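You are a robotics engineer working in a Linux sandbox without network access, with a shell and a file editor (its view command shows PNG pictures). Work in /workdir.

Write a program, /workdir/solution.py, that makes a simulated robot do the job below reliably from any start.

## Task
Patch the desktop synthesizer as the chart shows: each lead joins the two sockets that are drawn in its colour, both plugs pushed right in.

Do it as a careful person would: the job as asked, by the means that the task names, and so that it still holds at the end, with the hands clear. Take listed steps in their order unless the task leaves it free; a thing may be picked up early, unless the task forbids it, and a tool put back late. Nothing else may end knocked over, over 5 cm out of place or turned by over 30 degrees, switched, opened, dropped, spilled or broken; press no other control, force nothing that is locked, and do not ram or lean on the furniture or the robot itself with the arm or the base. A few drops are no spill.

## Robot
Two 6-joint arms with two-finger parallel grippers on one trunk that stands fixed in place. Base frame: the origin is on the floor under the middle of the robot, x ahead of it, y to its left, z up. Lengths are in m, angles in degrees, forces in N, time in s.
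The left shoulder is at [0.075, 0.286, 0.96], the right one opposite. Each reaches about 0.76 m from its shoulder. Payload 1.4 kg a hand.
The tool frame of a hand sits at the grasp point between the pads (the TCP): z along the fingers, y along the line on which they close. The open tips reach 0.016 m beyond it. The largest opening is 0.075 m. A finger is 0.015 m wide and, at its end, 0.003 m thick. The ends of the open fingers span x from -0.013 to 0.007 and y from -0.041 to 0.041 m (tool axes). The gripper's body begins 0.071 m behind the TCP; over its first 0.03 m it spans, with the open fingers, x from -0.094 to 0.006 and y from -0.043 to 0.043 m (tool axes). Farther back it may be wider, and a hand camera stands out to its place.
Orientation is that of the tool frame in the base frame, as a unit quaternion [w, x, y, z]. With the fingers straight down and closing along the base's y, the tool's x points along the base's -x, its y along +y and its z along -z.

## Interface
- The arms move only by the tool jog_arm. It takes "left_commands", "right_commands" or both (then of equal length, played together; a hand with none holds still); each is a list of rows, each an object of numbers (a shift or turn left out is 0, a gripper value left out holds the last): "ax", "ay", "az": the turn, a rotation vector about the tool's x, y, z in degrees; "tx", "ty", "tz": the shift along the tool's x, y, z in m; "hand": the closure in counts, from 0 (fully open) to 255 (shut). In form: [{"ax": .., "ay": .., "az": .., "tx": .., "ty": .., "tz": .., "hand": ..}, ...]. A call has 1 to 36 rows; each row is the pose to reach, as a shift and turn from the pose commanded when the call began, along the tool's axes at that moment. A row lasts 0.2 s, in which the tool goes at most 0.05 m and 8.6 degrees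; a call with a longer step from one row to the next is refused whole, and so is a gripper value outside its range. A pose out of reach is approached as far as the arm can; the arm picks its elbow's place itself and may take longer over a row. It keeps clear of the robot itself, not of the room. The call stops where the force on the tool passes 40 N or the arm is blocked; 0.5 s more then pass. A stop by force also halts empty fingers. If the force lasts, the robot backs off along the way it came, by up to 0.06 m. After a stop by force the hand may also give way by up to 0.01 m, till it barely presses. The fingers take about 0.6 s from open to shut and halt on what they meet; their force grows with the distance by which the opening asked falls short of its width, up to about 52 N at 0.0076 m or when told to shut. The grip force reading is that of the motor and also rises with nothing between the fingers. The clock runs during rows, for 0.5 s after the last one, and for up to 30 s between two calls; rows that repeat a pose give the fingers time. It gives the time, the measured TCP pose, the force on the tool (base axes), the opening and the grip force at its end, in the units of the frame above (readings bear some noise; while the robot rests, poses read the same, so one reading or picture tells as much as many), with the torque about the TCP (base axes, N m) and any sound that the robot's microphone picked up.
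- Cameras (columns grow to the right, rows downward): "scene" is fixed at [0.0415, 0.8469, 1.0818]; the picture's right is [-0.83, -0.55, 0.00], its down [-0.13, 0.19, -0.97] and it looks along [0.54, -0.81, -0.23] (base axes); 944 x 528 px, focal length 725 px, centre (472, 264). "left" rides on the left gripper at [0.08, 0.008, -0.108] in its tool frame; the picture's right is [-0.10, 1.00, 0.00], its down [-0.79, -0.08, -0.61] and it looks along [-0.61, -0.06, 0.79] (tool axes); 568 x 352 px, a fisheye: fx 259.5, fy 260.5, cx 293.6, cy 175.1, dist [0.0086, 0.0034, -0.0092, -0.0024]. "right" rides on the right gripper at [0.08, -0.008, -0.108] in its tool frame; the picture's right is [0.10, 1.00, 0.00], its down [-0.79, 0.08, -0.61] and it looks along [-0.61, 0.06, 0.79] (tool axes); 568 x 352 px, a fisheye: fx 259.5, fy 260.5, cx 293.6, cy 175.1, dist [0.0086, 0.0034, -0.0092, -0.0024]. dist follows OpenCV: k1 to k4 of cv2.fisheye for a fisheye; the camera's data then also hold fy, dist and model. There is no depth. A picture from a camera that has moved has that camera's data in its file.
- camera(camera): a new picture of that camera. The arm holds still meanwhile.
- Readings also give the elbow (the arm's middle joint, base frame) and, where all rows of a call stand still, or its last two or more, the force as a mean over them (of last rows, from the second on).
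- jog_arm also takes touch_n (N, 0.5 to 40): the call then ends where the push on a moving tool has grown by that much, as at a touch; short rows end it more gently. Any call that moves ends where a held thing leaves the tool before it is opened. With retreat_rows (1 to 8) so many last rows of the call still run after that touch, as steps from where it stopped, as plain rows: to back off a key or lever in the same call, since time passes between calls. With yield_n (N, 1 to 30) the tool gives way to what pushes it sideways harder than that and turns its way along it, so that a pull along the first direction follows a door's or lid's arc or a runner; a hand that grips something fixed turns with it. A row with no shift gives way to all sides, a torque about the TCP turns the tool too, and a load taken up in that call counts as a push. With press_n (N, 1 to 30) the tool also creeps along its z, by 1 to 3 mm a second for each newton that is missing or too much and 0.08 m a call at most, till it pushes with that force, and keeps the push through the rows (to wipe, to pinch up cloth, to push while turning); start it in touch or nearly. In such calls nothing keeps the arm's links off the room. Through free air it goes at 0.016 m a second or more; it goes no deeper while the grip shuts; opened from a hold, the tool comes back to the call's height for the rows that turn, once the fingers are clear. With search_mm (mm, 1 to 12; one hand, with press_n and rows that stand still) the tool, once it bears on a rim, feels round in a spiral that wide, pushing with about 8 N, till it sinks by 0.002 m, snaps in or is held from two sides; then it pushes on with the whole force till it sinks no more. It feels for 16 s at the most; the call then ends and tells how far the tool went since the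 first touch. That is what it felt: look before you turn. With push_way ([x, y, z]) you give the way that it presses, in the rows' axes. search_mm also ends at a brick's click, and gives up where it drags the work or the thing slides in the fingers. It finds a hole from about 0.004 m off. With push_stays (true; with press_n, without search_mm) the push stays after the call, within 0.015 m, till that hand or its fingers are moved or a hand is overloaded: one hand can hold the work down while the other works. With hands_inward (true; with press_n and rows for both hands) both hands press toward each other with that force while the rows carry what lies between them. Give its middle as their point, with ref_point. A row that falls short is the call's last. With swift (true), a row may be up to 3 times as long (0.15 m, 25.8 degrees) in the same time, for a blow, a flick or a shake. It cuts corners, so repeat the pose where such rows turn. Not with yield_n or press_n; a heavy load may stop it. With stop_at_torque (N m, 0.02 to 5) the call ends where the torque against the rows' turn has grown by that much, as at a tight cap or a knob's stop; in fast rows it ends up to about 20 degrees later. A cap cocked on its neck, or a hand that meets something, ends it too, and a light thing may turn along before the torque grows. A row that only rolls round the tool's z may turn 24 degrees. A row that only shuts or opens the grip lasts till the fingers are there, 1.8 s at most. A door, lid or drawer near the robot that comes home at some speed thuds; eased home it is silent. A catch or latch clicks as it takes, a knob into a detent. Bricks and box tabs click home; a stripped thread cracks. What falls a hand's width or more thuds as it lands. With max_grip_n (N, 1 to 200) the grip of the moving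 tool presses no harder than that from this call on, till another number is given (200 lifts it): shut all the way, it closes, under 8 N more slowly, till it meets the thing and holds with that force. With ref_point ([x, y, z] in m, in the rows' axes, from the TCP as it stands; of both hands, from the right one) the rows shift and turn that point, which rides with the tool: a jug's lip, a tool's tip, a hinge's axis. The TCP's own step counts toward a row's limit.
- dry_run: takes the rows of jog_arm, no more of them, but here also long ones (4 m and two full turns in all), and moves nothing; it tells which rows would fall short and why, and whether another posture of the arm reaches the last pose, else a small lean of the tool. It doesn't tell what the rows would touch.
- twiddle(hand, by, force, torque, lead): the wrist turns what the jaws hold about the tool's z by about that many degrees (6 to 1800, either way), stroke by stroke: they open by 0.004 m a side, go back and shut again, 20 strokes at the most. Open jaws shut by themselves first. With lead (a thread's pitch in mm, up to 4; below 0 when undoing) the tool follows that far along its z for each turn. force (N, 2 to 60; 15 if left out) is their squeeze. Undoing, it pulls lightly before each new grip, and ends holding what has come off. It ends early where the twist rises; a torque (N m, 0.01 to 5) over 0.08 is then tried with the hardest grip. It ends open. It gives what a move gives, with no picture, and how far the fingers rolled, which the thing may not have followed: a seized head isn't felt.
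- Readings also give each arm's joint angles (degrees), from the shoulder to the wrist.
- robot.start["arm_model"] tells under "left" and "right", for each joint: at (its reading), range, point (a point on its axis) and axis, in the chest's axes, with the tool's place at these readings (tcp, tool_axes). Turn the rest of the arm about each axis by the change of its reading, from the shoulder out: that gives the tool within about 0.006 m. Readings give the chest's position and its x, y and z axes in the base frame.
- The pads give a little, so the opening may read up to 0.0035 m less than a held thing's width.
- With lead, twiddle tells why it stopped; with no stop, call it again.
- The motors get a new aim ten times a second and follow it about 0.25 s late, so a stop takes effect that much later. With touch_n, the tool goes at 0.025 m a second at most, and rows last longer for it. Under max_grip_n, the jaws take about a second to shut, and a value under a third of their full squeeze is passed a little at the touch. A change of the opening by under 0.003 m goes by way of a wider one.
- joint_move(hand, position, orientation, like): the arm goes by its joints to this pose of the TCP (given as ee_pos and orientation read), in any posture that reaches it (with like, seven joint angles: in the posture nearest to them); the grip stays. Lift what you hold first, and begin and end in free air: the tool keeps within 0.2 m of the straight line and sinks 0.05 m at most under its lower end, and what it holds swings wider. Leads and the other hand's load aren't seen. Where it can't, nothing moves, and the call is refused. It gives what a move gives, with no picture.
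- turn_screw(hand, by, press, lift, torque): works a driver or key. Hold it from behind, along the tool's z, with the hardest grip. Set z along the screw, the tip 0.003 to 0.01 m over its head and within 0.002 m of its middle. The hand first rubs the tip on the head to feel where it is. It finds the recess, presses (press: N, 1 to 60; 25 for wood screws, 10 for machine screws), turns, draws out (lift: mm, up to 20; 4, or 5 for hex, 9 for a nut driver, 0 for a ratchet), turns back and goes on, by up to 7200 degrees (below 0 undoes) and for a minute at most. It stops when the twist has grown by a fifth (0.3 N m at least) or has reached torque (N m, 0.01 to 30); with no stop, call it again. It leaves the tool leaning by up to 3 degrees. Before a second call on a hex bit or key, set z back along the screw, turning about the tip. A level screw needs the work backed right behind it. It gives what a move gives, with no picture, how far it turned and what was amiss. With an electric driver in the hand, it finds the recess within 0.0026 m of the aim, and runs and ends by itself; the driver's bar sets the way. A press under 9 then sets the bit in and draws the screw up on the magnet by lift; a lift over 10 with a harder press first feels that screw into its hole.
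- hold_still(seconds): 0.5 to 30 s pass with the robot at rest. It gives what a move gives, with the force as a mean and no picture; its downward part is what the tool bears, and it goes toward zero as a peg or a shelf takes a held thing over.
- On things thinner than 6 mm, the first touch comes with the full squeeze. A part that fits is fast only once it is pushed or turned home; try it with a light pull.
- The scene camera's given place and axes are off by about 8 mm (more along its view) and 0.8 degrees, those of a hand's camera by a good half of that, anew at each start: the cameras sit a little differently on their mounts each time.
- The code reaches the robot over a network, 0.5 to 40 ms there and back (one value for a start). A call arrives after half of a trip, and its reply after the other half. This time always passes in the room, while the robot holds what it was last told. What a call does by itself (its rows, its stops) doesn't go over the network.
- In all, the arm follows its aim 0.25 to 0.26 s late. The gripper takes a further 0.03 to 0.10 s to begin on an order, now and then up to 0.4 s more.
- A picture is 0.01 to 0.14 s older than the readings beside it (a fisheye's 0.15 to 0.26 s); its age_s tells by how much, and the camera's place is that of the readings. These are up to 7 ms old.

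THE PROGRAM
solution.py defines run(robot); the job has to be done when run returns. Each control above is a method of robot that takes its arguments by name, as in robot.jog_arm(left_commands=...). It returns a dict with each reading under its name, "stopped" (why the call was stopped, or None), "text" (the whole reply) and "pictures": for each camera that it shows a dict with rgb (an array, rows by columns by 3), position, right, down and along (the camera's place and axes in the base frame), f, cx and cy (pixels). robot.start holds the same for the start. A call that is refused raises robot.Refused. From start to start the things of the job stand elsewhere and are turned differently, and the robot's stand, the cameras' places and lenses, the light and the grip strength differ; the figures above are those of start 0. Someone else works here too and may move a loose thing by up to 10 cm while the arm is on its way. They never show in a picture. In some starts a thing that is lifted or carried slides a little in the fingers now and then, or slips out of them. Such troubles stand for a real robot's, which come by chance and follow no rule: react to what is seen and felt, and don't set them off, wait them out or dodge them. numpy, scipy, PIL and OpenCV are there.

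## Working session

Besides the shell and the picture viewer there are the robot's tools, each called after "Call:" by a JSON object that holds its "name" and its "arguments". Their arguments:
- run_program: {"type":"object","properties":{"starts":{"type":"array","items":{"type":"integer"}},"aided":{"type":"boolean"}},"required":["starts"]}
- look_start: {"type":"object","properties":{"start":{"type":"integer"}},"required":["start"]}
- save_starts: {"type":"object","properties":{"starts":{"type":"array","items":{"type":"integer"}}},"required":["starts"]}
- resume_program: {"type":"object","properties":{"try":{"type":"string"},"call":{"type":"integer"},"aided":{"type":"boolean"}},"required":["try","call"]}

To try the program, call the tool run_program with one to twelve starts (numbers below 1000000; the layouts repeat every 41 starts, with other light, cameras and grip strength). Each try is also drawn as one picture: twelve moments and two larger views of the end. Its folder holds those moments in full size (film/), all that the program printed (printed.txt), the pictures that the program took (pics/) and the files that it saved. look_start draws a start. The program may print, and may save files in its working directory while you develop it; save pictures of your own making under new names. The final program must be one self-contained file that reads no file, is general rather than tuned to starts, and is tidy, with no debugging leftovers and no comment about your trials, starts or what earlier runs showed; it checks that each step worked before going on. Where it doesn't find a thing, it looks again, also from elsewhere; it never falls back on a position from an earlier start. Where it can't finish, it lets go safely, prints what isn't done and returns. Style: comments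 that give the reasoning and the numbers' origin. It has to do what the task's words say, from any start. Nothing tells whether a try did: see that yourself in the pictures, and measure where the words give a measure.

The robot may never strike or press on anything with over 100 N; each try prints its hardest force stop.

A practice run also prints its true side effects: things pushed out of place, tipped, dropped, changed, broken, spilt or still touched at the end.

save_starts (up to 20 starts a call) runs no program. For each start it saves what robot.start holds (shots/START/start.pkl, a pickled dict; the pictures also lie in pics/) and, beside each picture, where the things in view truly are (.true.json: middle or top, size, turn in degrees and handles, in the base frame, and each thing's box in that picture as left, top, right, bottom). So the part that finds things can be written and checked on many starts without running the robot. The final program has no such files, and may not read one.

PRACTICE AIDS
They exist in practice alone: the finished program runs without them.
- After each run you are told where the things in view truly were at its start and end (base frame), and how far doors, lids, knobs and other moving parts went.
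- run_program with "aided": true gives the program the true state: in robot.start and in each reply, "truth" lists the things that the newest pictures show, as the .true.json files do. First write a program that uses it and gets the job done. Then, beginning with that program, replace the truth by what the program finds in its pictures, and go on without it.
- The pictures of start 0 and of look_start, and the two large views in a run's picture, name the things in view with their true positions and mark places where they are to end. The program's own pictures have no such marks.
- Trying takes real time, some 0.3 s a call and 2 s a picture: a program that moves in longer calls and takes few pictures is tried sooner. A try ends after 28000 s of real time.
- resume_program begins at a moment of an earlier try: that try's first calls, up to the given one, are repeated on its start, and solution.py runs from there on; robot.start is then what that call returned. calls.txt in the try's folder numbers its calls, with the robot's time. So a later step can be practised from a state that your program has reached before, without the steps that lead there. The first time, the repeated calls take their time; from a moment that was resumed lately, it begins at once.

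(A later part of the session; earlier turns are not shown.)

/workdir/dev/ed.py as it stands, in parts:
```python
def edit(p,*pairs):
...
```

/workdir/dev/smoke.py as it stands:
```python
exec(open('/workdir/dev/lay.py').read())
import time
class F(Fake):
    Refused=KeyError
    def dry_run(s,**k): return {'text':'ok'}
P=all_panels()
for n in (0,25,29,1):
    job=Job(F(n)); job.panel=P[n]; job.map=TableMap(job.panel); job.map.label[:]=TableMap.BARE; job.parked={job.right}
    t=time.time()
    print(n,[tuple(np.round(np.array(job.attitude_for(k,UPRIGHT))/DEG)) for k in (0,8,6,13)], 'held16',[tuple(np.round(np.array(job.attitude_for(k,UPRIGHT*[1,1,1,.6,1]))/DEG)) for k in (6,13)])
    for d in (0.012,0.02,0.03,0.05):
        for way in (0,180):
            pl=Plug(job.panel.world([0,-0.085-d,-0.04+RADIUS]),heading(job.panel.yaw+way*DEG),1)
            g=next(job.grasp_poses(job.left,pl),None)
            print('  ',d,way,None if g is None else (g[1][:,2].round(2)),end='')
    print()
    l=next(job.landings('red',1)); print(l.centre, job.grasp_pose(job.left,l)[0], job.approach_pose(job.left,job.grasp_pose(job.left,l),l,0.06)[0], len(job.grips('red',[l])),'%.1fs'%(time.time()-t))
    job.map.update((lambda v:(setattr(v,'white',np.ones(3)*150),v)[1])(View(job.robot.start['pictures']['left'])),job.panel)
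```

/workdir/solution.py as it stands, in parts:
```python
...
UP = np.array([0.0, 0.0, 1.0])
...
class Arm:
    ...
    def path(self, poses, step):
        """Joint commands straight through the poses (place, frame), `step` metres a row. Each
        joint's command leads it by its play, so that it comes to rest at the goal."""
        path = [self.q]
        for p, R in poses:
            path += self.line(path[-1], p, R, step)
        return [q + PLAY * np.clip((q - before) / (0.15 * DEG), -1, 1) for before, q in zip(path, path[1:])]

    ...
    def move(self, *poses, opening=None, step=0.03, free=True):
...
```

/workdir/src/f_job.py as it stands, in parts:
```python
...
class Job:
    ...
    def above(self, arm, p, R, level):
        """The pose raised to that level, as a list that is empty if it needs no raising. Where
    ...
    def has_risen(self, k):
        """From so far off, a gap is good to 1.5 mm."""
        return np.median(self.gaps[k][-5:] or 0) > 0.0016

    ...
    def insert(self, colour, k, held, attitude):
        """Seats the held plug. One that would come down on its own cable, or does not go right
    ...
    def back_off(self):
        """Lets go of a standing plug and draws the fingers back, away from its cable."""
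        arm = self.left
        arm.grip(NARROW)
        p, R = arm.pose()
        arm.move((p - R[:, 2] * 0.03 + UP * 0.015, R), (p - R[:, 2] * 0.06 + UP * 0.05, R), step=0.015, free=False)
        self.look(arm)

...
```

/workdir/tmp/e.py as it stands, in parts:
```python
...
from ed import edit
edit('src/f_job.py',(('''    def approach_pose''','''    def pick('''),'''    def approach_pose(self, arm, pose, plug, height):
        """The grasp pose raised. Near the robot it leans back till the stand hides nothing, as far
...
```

```bash
cd /workdir && cat src/c_arm.py
```

```text
# ---------------------------------------------------------------- an arm

OPEN = 0.075
FINGER_CORNER = np.array([[0.0065, -0.039, 0.015], [0.0065, 0.039, 0.015]])   # open tips, as seen
# A joint trails its command by about this much (friction over stiffness), shoulder to wrist.
PLAY = np.array([0.33, 0.58, 0.45, 0.36, 0.42, 0.42]) * DEG
STIFFNESS = np.array([80.0, 80, 80, 10, 10, 10])      # N m per radian of a joint's lag
# Calibration state: steady joint offsets, backlash, camera mount (turn, shift), base shift.
OFFSETS, BACKLASH, MOUNT_TURN, MOUNT_SHIFT, BASE = (slice(*s) for s in
                                                    ((0, 6), (6, 12), (12, 15), (15, 18), (18, 21)))
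BACKLASH_SIGMA = 0.25 * DEG
UNCALIBRATED = np.diag(np.r_[[2 * DEG] * 6, [BACKLASH_SIGMA] * 6, [0.5 * DEG] * 3, [0.004] * 3, [0.012] * 3] ** 2)


class Trouble(Exception):
    """A step did not work out; the caller looks again and tries anew."""


class Arm:
    """One arm with its hand camera.

    The readings come from the motors and are off by degrees, so every picture that shows the
    panel updates a Kalman filter of the joints' offsets and the camera's mount. All poses
    that this class takes and gives are true ones, in the frame in which the panel was found."""

    def __init__(self, robot, name):
        self.robot, self.name = robot, name
        start = robot.start
        model = start["arm_model"][name]
        chest, axes = np.array(start["chest position"]), frame(start["chest axes"])
        self.moving = [i for i, (low, high) in enumerate(model["range"]) if high > low]
        self.q0 = np.array(model["at"])[self.moving] * DEG
        self.limits = np.array(model["range"])[self.moving] * DEG
        self.points = np.array(model["point"])[self.moving] @ axes.T + chest
        self.axes = unit(np.array(model["axis"])[self.moving] @ axes.T)
        self.p0, self.R0 = axes @ model["tcp"] + chest, axes @ frame(model["tool_axes"])
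        self.x = np.zeros(21)
        self.cov = UNCALIBRATED.copy()
        self.q, self.white, self.heard = self.q0, None, ""
        self.take(start)
        self.aim = self.q.copy()          # the joint angles last commanded
        camera = View(start["pictures"][name])
        p, R = self.forward(self.q)[:2]
        self.mount = R.T @ camera.R, R.T @ (camera.C - p)

    # -- kinematics

    def forward(self, q):
        """TCP place and frame at joint angles q, with the joints' axes and points."""
        R, t, axes, points = np.eye(3), np.zeros(3), [], []
        for axis, point, angle in zip(self.axes, self.points, q - self.q0):
            axes.append(R @ axis)
            points.append(R @ point + t)
            R = R @ turn(axis * angle)
            t = points[-1] - R @ point
        return R @ self.p0 + t, R @ self.R0, np.array(axes), np.array(points)

    def inverse(self, p, R, q):
        for _ in range(30):
            p1, R1, axes, points = self.forward(q)
            error = np.r_[p - p1, turn_of(R @ R1.T)]
            if np.abs(error).max() < 1e-5:
                return q
            J = np.vstack([np.cross(axes, p1 - points).T, axes.T])
            step = np.linalg.solve(J.T @ J + 1e-6 * np.eye(6), J.T @ error)
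            q = q + step * min(1, 0.5 / np.abs(step).max())
        return None

    def pose(self, q=None):
        p, R = self.forward((self.q if q is None else q) + self.x[OFFSETS] + self.x[BACKLASH])[:2]
        return p + self.x[BASE], R

    def jacobian(self, point, q=None):
        """How a point of the hand (tool frame) shifts and turns with each joint."""
        p, R, axes, points = self.forward((self.q if q is None else q) + self.x[OFFSETS])
        return np.vstack([np.cross(axes, p + R @ point - points).T, axes.T])

    def joints_for(self, p, R, margin=3 * DEG, near=None):
        """The readings at which the hand truly has this pose, or None if out of reach."""
        if near is None:      # an elbow-up posture that faces the place
            swing = azimuth(p - self.points[0])
            roll = wrap(azimuth(R[:, 0] - R[:, 2] * R[2, 0]) - swing - np.pi)
            near = np.array([swing * self.axes[0, 2], 0.7, 1.4, 0.9, np.pi / 2,
                             np.clip(roll * np.sign(self.axes[5, 2]), -2, 2)])
        offset = self.x[OFFSETS] + self.x[BACKLASH]
        q = self.inverse(p - self.x[BASE], R, near + offset)
        if q is None:
            return None
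        q = q - offset
        # A nearly straight elbow swings widely for small moves, and its friction reads as force.
        inside = (q > self.limits[:, 0] + margin).all() and (q < self.limits[:, 1] - margin).all()
        return q if inside and q[2] > 18 * DEG + 3 * margin else None

    def reach(self, p, R):
        """The same for a pose close to the present one, which has to be in reach."""
        q = self.joints_for(p, R, 0, self.q)
        if q is None:
            raise Trouble("the %s arm cannot reach %s" % (self.name, np.round(p, 3)))
        return q

    # -- readings and calibration

    def take(self, reply, loaded=False):
        name = self.name
        angles = np.array(reply[name + "_joint angles"])[self.moving] * DEG
        q = self.inverse(np.array(reply[name + "_ee_pos"]), quat_frame(reply[name + "_orientation"]), angles)
        q = angles if q is None else q
        # What is known of a joint's backlash fades as the joint travels or its load changes.
        keep = np.ones(21)
        keep[BACKLASH] = np.exp(-np.abs(q - self.q) / (4 * DEG) - 0.3 * loaded)
        self.x, self.cov = self.x * keep, self.cov * np.outer(keep, keep)
        self.cov += np.diag((1 - keep ** 2) * BACKLASH_SIGMA ** 2)
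        self.q, self.opening = q, reply[name + "_opening"]

    def place_camera(self, view):
        """Sets the view's pose from the calibration; returns its Jacobian in the state."""
        p, R, axes, points = self.forward(self.q + self.x[OFFSETS] + self.x[BACKLASH])
        C = p + R @ (self.mount[1] + self.x[MOUNT_SHIFT])
        view.R, view.C = R @ turn(self.x[MOUNT_TURN]) @ self.mount[0], C + self.x[BASE]
        view.hand, view.opening = (p + self.x[BASE], R), self.opening
        H = np.zeros((6, 21))
        H[:, OFFSETS] = H[:, BACKLASH] = np.vstack([axes.T, np.cross(axes, C - points).T])
        H[:3, MOUNT_TURN], H[3:, MOUNT_SHIFT], H[3:, BASE] = R, R, np.eye(3)
        return H

    def register(self, view, panel, seen=None):
        """Calibrates on the panel, beginning where find_panel has `seen` it. Returns whether the
        view agrees with the panel's place, or None if it shows too little of it."""
        H = self.place_camera(view)
        cov = H @ self.cov @ H.T
        if seen is None:
            x, info, share = track_panel(view, panel, cov, (9, 4, 2.5))
        else:
            x = np.r_[UP * wrap(panel.yaw - seen.yaw), panel.world(seen.local(view.C)) - view.C]
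            x, info, share = track_panel(view, panel, cov, (18, 9, 4, 2.5), x)
        if share is None or share < (0.4 if seen is None else 0.6):      # cables hide some edges
            return None if share is None else False
        gain = self.cov @ H.T @ np.linalg.inv(cov)
        self.x = self.x + gain @ x
        self.cov = self.cov - gain @ (cov - np.linalg.inv(info)) @ gain.T
        self.place_camera(view)
        return True

    def doubt(self, lasting):
        """Widens the calibration's spread: of all of it, or of what holds near this posture only."""
        if lasting:
            self.cov += UNCALIBRATED / 4
        else:
            self.cov[BACKLASH, BACKLASH] += np.eye(6) * DEG ** 2

    def picture(self):
        reply = self.robot.camera(camera=self.name)
        self.heard += reply["text"]
        view = View(reply["pictures"][self.name])
        view.white = self.white
        self.place_camera(view)
        return view

    def register_fingers(self, views):
        """Calibrates the mount on the open fingertips. They stay dark in every view while the
        background changes, so the brightest of the views shows them cleanly."""
        view, bright = views[0], np.max([v.grey for v in views], 0)

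        def expected(x):
            R, C = turn(x[MOUNT_TURN]) @ self.mount[0], self.mount[1] + x[MOUNT_SHIFT]
            return view.pixel(FINGER_CORNER, R, C).ravel()

        seen = [finger_corner(bright, uv) for uv in expected(self.x).reshape(2, 2)]
        if any(s is None for s in seen):
            return False
        H = np.stack([(expected(self.x + 1e-5 * e) - expected(self.x)) / 1e-5 for e in np.eye(21)], 1)
        error, spread = np.ravel(seen) - expected(self.x), H @ self.cov @ H.T + 0.5 ** 2 * np.eye(4)
        if error @ np.linalg.solve(spread, error) > 40:
            return False
        gain = self.cov @ H.T @ np.linalg.inv(spread)
        self.x, self.cov = self.x + gain @ error, self.cov - gain @ H @ self.cov
        return True

    # -- motion

    def commands(self, path, opening=None):
        """Joint readings as rows: shifts and turns from the pose last commanded."""
        p0, R0 = self.forward(self.aim)[:2]
        rows, turned = [], np.zeros(3)
        for q in path:
            p, R = self.forward(q)[:2]
            before, turned = turned, turn_of(R0.T @ R)
            if np.linalg.norm(turned - before) > np.pi:      # it goes on past half a turn
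                turned = turned - 2 * np.pi * unit(turned)
            values = np.r_[(p - p0) @ R0, turned / DEG].tolist()
            rows.append(dict(zip(("tx", "ty", "tz", "ax", "ay", "az"), values)))
            if opening is not None:
                rows[-1]["hand"] = int(round(255 * (1 - opening / OPEN)))
        return {self.name + "_commands": rows}

    def play(self, path, opening=None, pressing=False, **options):
        """Commands a list of joint readings as rows; long steps are split to fit a row. An arm
        that is `pressing` may be stopped as blocked, which only ends the press."""
        rows, last = [], self.aim
        for q in path:
            (p0, R0), (p1, R1) = self.forward(last)[:2], self.forward(q)[:2]
            n = int(max(np.linalg.norm(p1 - p0) / 0.036, np.linalg.norm(turn_of(R0.T @ R1)) / (6.5 * DEG),
                        np.abs(q - last).max() / (8 * DEG))) + 1
            rows += list(np.linspace(last, q, n + 1)[1:])
            last = q
        while rows:
            # In a long call, the rows' turns would grow faster than the hand's.
            count = 1 + sum(np.abs(q - self.aim).max() < 110 * DEG for q in rows[:35])
            part, rows = [self.aim] + rows[:count], rows[count:]
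            try:
                reply = self.robot.jog_arm(**self.commands(part[1:], opening), **options)
            except self.robot.Refused as why:
                raise Trouble("a move of the %s arm was refused: %s" % (self.name, why)) from None
            self.take(reply, pressing)
            self.heard += reply["text"]
            self.aim, missed = part[-1], 0.0
            short = re.search(r"out of reach.*?row (\d+).*?short by ([\d.]+) m", reply["text"])
            if short:      # the call has ended on the way to that row
                a, b = part[int(short[1]) - 1], part[int(short[1])]
                step = np.linalg.norm(self.forward(b)[0] - self.forward(a)[0])
                self.aim = b + (a - b) * min(float(short[2]) / (step + 1e-6), 1)
                missed = np.linalg.norm(self.forward(part[-1])[0] - self.forward(self.q)[0])
            if reply["stopped"]:
                self.aim = self.q.copy()
            if reply["stopped"] or missed > 0.02:
                if pressing:
                    return
                raise Trouble("the %s arm was stopped: %s" % (self.name, reply["stopped"] or "out of reach"))

    def line(self, q, p, R, step):
        """Joint readings along the straight way from q to a pose. The hand turns as it would
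        if the joints went evenly, which keeps the wrist within its range."""
        goal = self.joints_for(p, R, 1.2 * DEG)
        if goal is None:
            raise Trouble("the %s arm cannot reach %s" % (self.name, np.round(p, 3)))
        p0 = self.pose(q)[0]
        n = int(max(np.linalg.norm(p - p0) / step, np.abs(goal - q).max() / (7 * DEG))) + 1
        path = []
        for a in np.arange(1, n + 1) / n:
            even = q + a * (goal - q)
            straight = self.joints_for(p0 + a * (p - p0), self.pose(even)[1], 1.2 * DEG, even)
            path.append(even if straight is None else straight)
        return path

    def path(self, poses, step):
        """Joint commands straight through the poses (place, frame), `step` metres a row. Each
        joint's command leads it by its play, so that it comes to rest at the goal."""
        path = [self.q]
        for p, R in poses:
            path += self.line(path[-1], p, R, step)
        return [q + PLAY * np.clip((q - before) / (0.15 * DEG), -1, 1) for before, q in zip(path, path[1:])]

    def allows(self, *poses, then=()):
        """Whether the way through these poses, and `then` these joint commands, are in reach and
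        keep off the robot itself."""
        try:
            path = self.path(poses, 0.06)
            path = path[::-1][::len(path) // 30 + 1][::-1] + list(then)
            return "fall short" not in self.robot.dry_run(**self.commands(path))["text"]
        except (Trouble, self.robot.Refused):
            return False

    def move(self, *poses, opening=None, step=0.03, free=True):
        if not poses:
            return
        path = self.path(poses, step)
        self.play(path + path[-1:] * (2 if len(path) > 2 else 1), opening)
        if free:
            # The robot does not tell its command. What is missed in free air is partly chance
            # and partly an error in the command as it is reckoned here.
            missed = self.reach(*poses[-1]) - self.q
            self.aim = self.q + np.clip(self.aim - self.q - 0.35 * missed, -2.5 * PLAY, 2.5 * PLAY)

    def holds_plug(self):
        """A plug's body reads 10 mm wide in a firm grip; the cable or nothing read far less."""
        return 0.008 < self.opening < 0.013

    def grip(self, opening, force=200):
        self.play([self.aim] * 2, opening, pressing=True, max_grip_n=force)


def finger_corner(grey, uv):
    """The top end of a dark finger within some 20 px of uv, or None."""
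    zoom, x0, y0 = 6, int(uv[0]) - 24, int(uv[1]) - 22
    patch = cv2.resize(grey[y0:y0 + 48, x0:x0 + 48], None, fx=zoom, fy=zoom, interpolation=cv2.INTER_CUBIC)
    dark, bright = np.percentile(patch, 4), np.percentile(patch[:30 * zoom], 35)
    _, labels, stats, _ = cv2.connectedComponentsWithStats((patch < (dark + bright) / 2).astype(np.uint8))
    top, height = stats[:, cv2.CC_STAT_TOP], stats[:, cv2.CC_STAT_HEIGHT]
    fingers = 1 + np.flatnonzero(((top + height == len(patch)) & (top > 0) & (height > 6 * zoom))[1:])
    if bright < 1.6 * dark or len(fingers) != 1:
        return None
    columns = np.flatnonzero(labels[top[fingers[0]] + 3 * zoom] == fingers[0])
    if not 3 * zoom < len(columns) < 11 * zoom:
        return None
    return np.array([x0 + (columns.mean() + 0.5) / zoom - 0.5, y0 + top[fingers[0]] / zoom - 0.5])
```

```bash
cd /workdir && grep -n "def rim_gap" -A42 src/d_sight.py && python3 - <<'EOF'
import glob,pickle,zlib,numpy as np
for f in sorted(glob.glob('runs/06[45]*/ck.pkl')):
    ck=pickle.load(open(f,'rb'))
    n=max(ck); st=pickle.loads(zlib.decompress(ck[n]))[0][2]
    print(f,n)
    for k,g in sorted(st['gaps'].items()):
        print('   ',k,st['seated'].get(k),np.round(np.array(g[-12:])*1e3,1))
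EOF
```

```text
307:def rim_gap(view, panel, k, colour):
308-    """How far above socket k the rim of its plug stands, or None if that is hidden. Along five
309-    lines down the plug's side, it is where the colour ends; good to 0.4 mm from near by."""
310-    mouth, heights = panel.world(SOCKETS[k]), np.arange(-28, 49) * 0.00025
311-    side = np.array([heading(azimuth(view.C - mouth) + a * DEG) for a in (-45, -25, 0, 25, 45)])
312-    rgb = sample(balanced(view), view.pixel(mouth + 0.0052 * side[:, None] + UP * heights[:, None]), 0)
313-    c = chroma(rgb, colour)
314-    # The cream face outshines the plug's edge, unless the step in brightness counts too.
315-    tone = c.real * (rgb.max(-1) + 0.1) - 0.3 * rgb.min(-1)
316-    at = np.clip(peaks(tone[:, 12:] - tone[:, :-12])[0] + 6, 10, len(heights) - 11)
317-    above, below = (c[np.arange(5), np.round(at).astype(int) + step] for step in (10, -10))
318-    # Light from the face shifts the plug's hue, so it only has to be nearer than any other lead's.
319-    hue_error = np.abs(wrap(np.angle(above)[:, None] + (HUES[colour] - np.array(list(HUES.values()))) * DEG))
320-    clear = (above.real > 0.17) & (hue_error.argmin(1) == list(HUES).index(colour)) & (np.abs(below) < 0.2)
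321-    if not view.on_panel or clear.sum() < 3:
322-        return None
323-    gap = heights[0] + 0.00025 * np.median(at[clear])
324-    return gap if gap > -0.001 else None      # lower than the socket: that is the lead's own cable
325-
326-
327-def cable_share(view, panel, k, colour):
328-    """How much of the place where a plug's rim will come down is covered by its own cable. While
329-    the pin is only half in, the front of that place shows under the rim."""
330-    offsets = ground_grid(np.zeros(3), 0.007, 0.0005).reshape(-1, 3)
331-    mouth = panel.world(SOCKETS[k] + UP * 0.0015)
332-    front = (np.linalg.norm(offsets, axis=1) < 0.007) & (offsets @ unit(flat(view.C - mouth)) > 0.0025)
333-    return sample(coverage(view, colour), view.pixel(mouth + offsets[front]), 0).mean()
334-
335-
336-def held_axis(held):
337-    """A held plug is (x, y, z) of its middle in the tool frame, its angle from the tool's z
338-    toward x, and its skew toward y."""
339-    angle, skew = held[..., 3], held[..., 4]
340-    return np.stack([np.sin(angle) * np.cos(skew), np.sin(skew), np.cos(angle) * np.cos(skew)], -1)
341-
342-
343-def held_tip(held):
344-    return held[..., :3] + TIP * held_axis(held)
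345-
346-
347-def find_held_plug(views, guess, spread):
348-    """The plug between the fingers, and how well it matches. In their shadow its colour is lost,
349-    so its outline is used. The camera looks along the gap between the pads: the distance shows
runs/064_start104/ck.pkl 1090
    0 purple [-0.5  0.4 -0.   0.1  0.  -0.   0.7  0.3]
    1 red [ 0.2  0.4  0.2 -0.2  0.4 -0.2 -0.2  0.1 -0.2  0.  -0.2  0. ]
    4 green [1.7 1.3 0.8 1.  0.6 1.1 1.3 1.1 1.6]
    5 yellow []
    6 blue [0.3 0.5 0.4 0.5 0.3]
    8 purple [ 0.1 -0.5 -0.8 -0.4  0.2  0.3 -0.  -0.4 -0.2  0.   0.2  0.2]
    10 red [-0.2 -0.1 -0.1 -0.2  0.  -0.1 -0.2 -0.4 -0.2 -0.4 -0.2 -0. ]
    11 green [-0.1 -0.4 -0.1  0.   0.1  0.3 -0.   0.  -0.3 -0.1 -0.2  0.2]
    13 blue [ 0.1 -0.1 -0.3  0.1 -0.1  0.7  0.3  0.1 -0.   0.1  0.1  0.4]
    14 yellow [ 1.3  0.1 -0.  -0.2 -0.4  0.4  0.8  0.6  0.5  0.3  0.2  0.6]
runs/064_start56/ck.pkl 2047
    0 purple [ 0.8  0.   0.1  0.1 -0.  -0.4  0.3]
    1 red [ 1.4  1.4  0.5 -0.2  0.3  0.8  0.6  0.3  0.4  0.5]
    4 green [-0.2 -0.7 -0.8  1.  -0.5  1.6  0.8 -0.3 -0.5  0.2  0.6  1.3]
    5 yellow [0.5 0.5 1.  0.6 2.4 0.4 0.5 0.3 0.8 1.3 1.  2.1]
    6 blue [1.]
    8 purple [-0.2  0.6  0.   0.  -0.  -0.  -0.   0.1  0.1  0.9  0.8  0.3]
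    10 red [ 0.1  0.3  0.6 -0.1 -0.1  0.  -0.1 -0.1  1.   0.5  0.6  0.5]
    11 green [ 0.3  1.1  0.3 -0.4  0.6  0.7 -0.2 -0.3 -0.4 -0.6 -0.5 -0.6]
    13 blue [0.5 0.2 0.1 0.2 0.2 0.2 0.4 0.2 0.4 0.6 0.3 0.1]
    14 yellow [-0.4  0.2 -0.1  0.2  0.2 -0.2  0.1  0.   0.2  0.4  0.3  0.8]
runs/064_start70/ck.pkl 1075
    0 purple [-0.1 -0.1  0.  -0.1 -0.1  0.1 -0.   0.1]
    1 red [-0.  -0.2 -0.3 -0.2 -0.2 -0.2 -0.1 -0.2 -0.2 -0.2 -0.1 -0.1]
    4 green [0.3 0. ]
    5 yellow []
    6 blue [ 0.1  0.2  0.6 -0.1  0.2  0.2  2.   1.5 -0.3  0.3  0.5  0.4]
    8 purple [-0.2 -0.2 -0.4  0.1  0.1  0.  -0.   0.   0.   0.1  0.   0. ]
    10 red [ 0.1  0.1 -0.  -0.3  0.  -0.  -0.1 -0.2 -0.2 -0.3 -0.3  0.1]
    11 green [-0.2 -0.4  0.3  0.1  0.2 -0.2 -0.1 -0.  -0.2 -0.2 -0.2 -0.2]
    13 blue [-0.2 -0.3 -0.2 -0.3  0.1 -0.   0.1 -0.  -0.2 -0.2  0.   0.4]
    14 yellow [ 0.1 -0.4 -0.3 -0.   0.1 -0.1 -0.2  0.  -0.2 -0.6]
runs/064_start85/ck.pkl 1157
    0 purple [0.6 0.7 0.4 0.4 0.5 0.7 1.  0.8 1.1 0.4 0.7 0.5]
    1 red [0.5 0.4 0.1 0.  0.2 0.5 0.6 0.3 0.3 0.3 0.3 0.8]
    4 green [ 0.3  0.2 -0.   1.5  0.2  0.1  0.1  0.1  0.  -0.1  0.6  0.4]
    5 yellow [ 0.5  0.9  0.5  0.2 -0.   0.  -0.  -0. ]
    6 blue []
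    8 purple [0.8 0.9 0.7 0.7 0.3 0.5 0.6 0.6 0.3 1.2 0.7 0.7]
    10 red [ 0.3  0.2  0.2  0.1  0.2  0.2  0.1 -0.2 -0.1  0.1  0.2  0.2]
    11 green [-0.3 -0.2 -0.2  0.8  0.4  0.2  0.  -0.1 -0.2 -0.2 -0.1 -0. ]
    13 blue [ 0.1  0.1  0.7  0.2  0.6  0.7  0.1 -0.1 -0.2 -0.2 -0.2  0.3]
    14 yellow [ 0.5 -0.2  0.3  0.1  0.5  0.7  0.2  0.2  0.1  0.1  0.7  0.4]
runs/064_start90/ck.pkl 1450
    0 None [3. 3. 3. 3. 3.]
    1 red [ 0.2  0.  -0.1 -0.   0.2  0.7  0.2  0.4  0.2  0.2  0.1  0. ]
    4 green [0.7 0.4 0.7 0.1 0.6 0.3 1.  0.4 0.6 0.1 0.5 0.2]
    5 yellow [-0.4  0.2  0.2 -0.1 -0.1  0.  -0.2  0.1  0.1 -0.1  0.1  0.1]
    6 blue [ 0.   0.1  0.8 -0.1  0.1  0.2  0.3 -0.4  0.   0.7  0.8  0.5]
    8 purple [3.3 3.  3.4 4.  3.5 3.2 3.4 4.  3.5 3.1 3.3 5.5]
    10 red [ 0.5  0.6  0.2  0.  -0.   0.7  0.7  0.1  0.1 -0.  -0.   0.8]
    11 green [ 0.  -0.  -0.  -0.2 -0.3 -0.2 -0.  -0.1 -0.3 -0.4 -0.2  0.4]
    13 blue [-0.  -0.1 -0.1 -0.2 -0.1 -0.4  0.1 -0.1 -0.  -0.2  0.  -0.2]
    14 yellow [ 0.1  0.1 -0.   0.2  0.   0.1  0.   0.8  0.8  0.2  0.7  0.3]
runs/064_start95/ck.pkl 1169
    0 purple [0.  0.2 0.2 0.2 0.  0.4 0.2 0.1 0.3]
    1 red [ 0.1 -0.2 -0.1  0.5 -0.2  0.1 -0.2 -0.1  0.   0.  -0.  -0. ]
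    4 green [ 0.8  0.3  0.1 -0.   0.1  0.  -0.1 -0.2  0. ]
    5 yellow []
    6 blue [0.1 0.1 0.8 0.3 0.5 0.1 0.8 0.2 0.4 0.7 0.6 0.2]
    8 purple [-0.1 -0.2 -0.5 -0.5 -0.3  0.2  0.1 -0.  -0.2  0.  -0.1 -0.1]
    10 red [-0.3 -0.2 -0.1 -0.1  0.1 -0.2 -0.  -0.1 -0.3 -0.2 -0.3  0.3]
    11 green [-0.4 -0.3 -0.4 -0.3 -0.2 -0.2  0.2 -0.  -0.2 -0.3 -0.4 -0.4]
    13 blue [-0.1 -0.4 -0.4 -0.3 -0.4 -0.1  0.  -0.2 -0.2 -0.1 -0.3 -0.2]
    14 yellow [-0.2 -0.1 -0.4 -0.2 -0.3 -0.   0.1 -0.1  0.  -0.1  0.1  0.4]
runs/065_start90/ck.pkl 1979
    0 purple [0.4 0.2 0.1 0.4 0.2 0.1 0.3 0.2 0.4 0.  0.1 0.1]
    1 red [ 0.6  0.   0.1  0.2  0.2  0.2  0.3 -0.1  0.2  0.5  0.1  0. ]
    4 green [ 0.2 -0.   0.   0.3  0.1  0.5  0.3  0.4  0.  -0.1  0.3  0.6]
    5 yellow [ 0.1 -0.1  0.2  0.   0.3  0.2  0.6  0.5  0.1  0.1  1.1  0.7]
    6 blue []
    8 purple [0.  0.4 0.4 0.3 1.  0.4 0.  0.2 0.1 0.5 0.4 0.5]
    10 red [0.6]
    11 green [-0.3 -0.4  0.3 -0.1  0.3  0.2 -0.4 -0.2 -0.2  0.2  0.2  1. ]
    13 None [-0.3 -0.3  0.2 -0.   0.2  0.3  1.3  1.4  0.9  0.5  0.3  0.3]
    14 yellow [ 1.   0.6  1.   0.7 -0.4  0.5 -0.  -0.   0.2  0.1  0.4 -0. ]
```

```bash
cd /workdir && python3 - <<'EOF'
import sys; sys.path.insert(0,'dev')
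from ed import edit
edit('src/f_job.py',
('''        """From so far off, a gap is good to 1.5 mm."""
        return np.median(self.gaps[k][-5:] or 0) > 0.0016''',
'''        """From so far off, a gap is good to 1.5 mm, so no single view decides."""
        return np.median(([0] + self.gaps[k])[-5:]) > 0.0016'''),
('''        arm.move((p - R[:, 2] * 0.03 + UP * 0.015, R), (p - R[:, 2] * 0.06 + UP * 0.05, R), step=0.015, free=False)
''','''        near, far = (p - R[:, 2] * back + UP * 0.015 for back in (0.03, 0.06))
        arm.move((near, R), *self.above(arm, far, R, far[2] + 0.035), step=0.015, free=False)
'''))
EOF
dev/build.sh && python3 dev/names.py | grep -v "unused local"; python3 dev/smoke.py | tail -3; awk 'length>120' solution.py | wc -l; wc -l solution.py; cp solution.py tmp/final_066.py
```

```text
never used: []
1 [(np.float64(0.0), np.float64(0.0)), (np.float64(0.0), np.float64(0.0)), (np.float64(0.0), np.float64(0.0)), (np.float64(0.0), np.float64(0.0))] held16 [(np.float64(0.0), np.float64(0.0)), (np.float64(0.0), np.float64(0.0))]
   0.012 0 None   0.012 180 None   0.02 0 None   0.02 180 [ 0.35  0.14 -0.93]   0.03 0 [ 0.24 -0.05 -0.97]   0.03 180 [ 0.14  0.21 -0.97]   0.05 0 [ 0.05 -0.13 -0.99]   0.05 180 [-0.05  0.13 -0.99]
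[0.25 0.53 0.75] [0.26 0.53 0.76] [0.26 0.53 0.82] 4 0.2s
0
1950 solution.py
```

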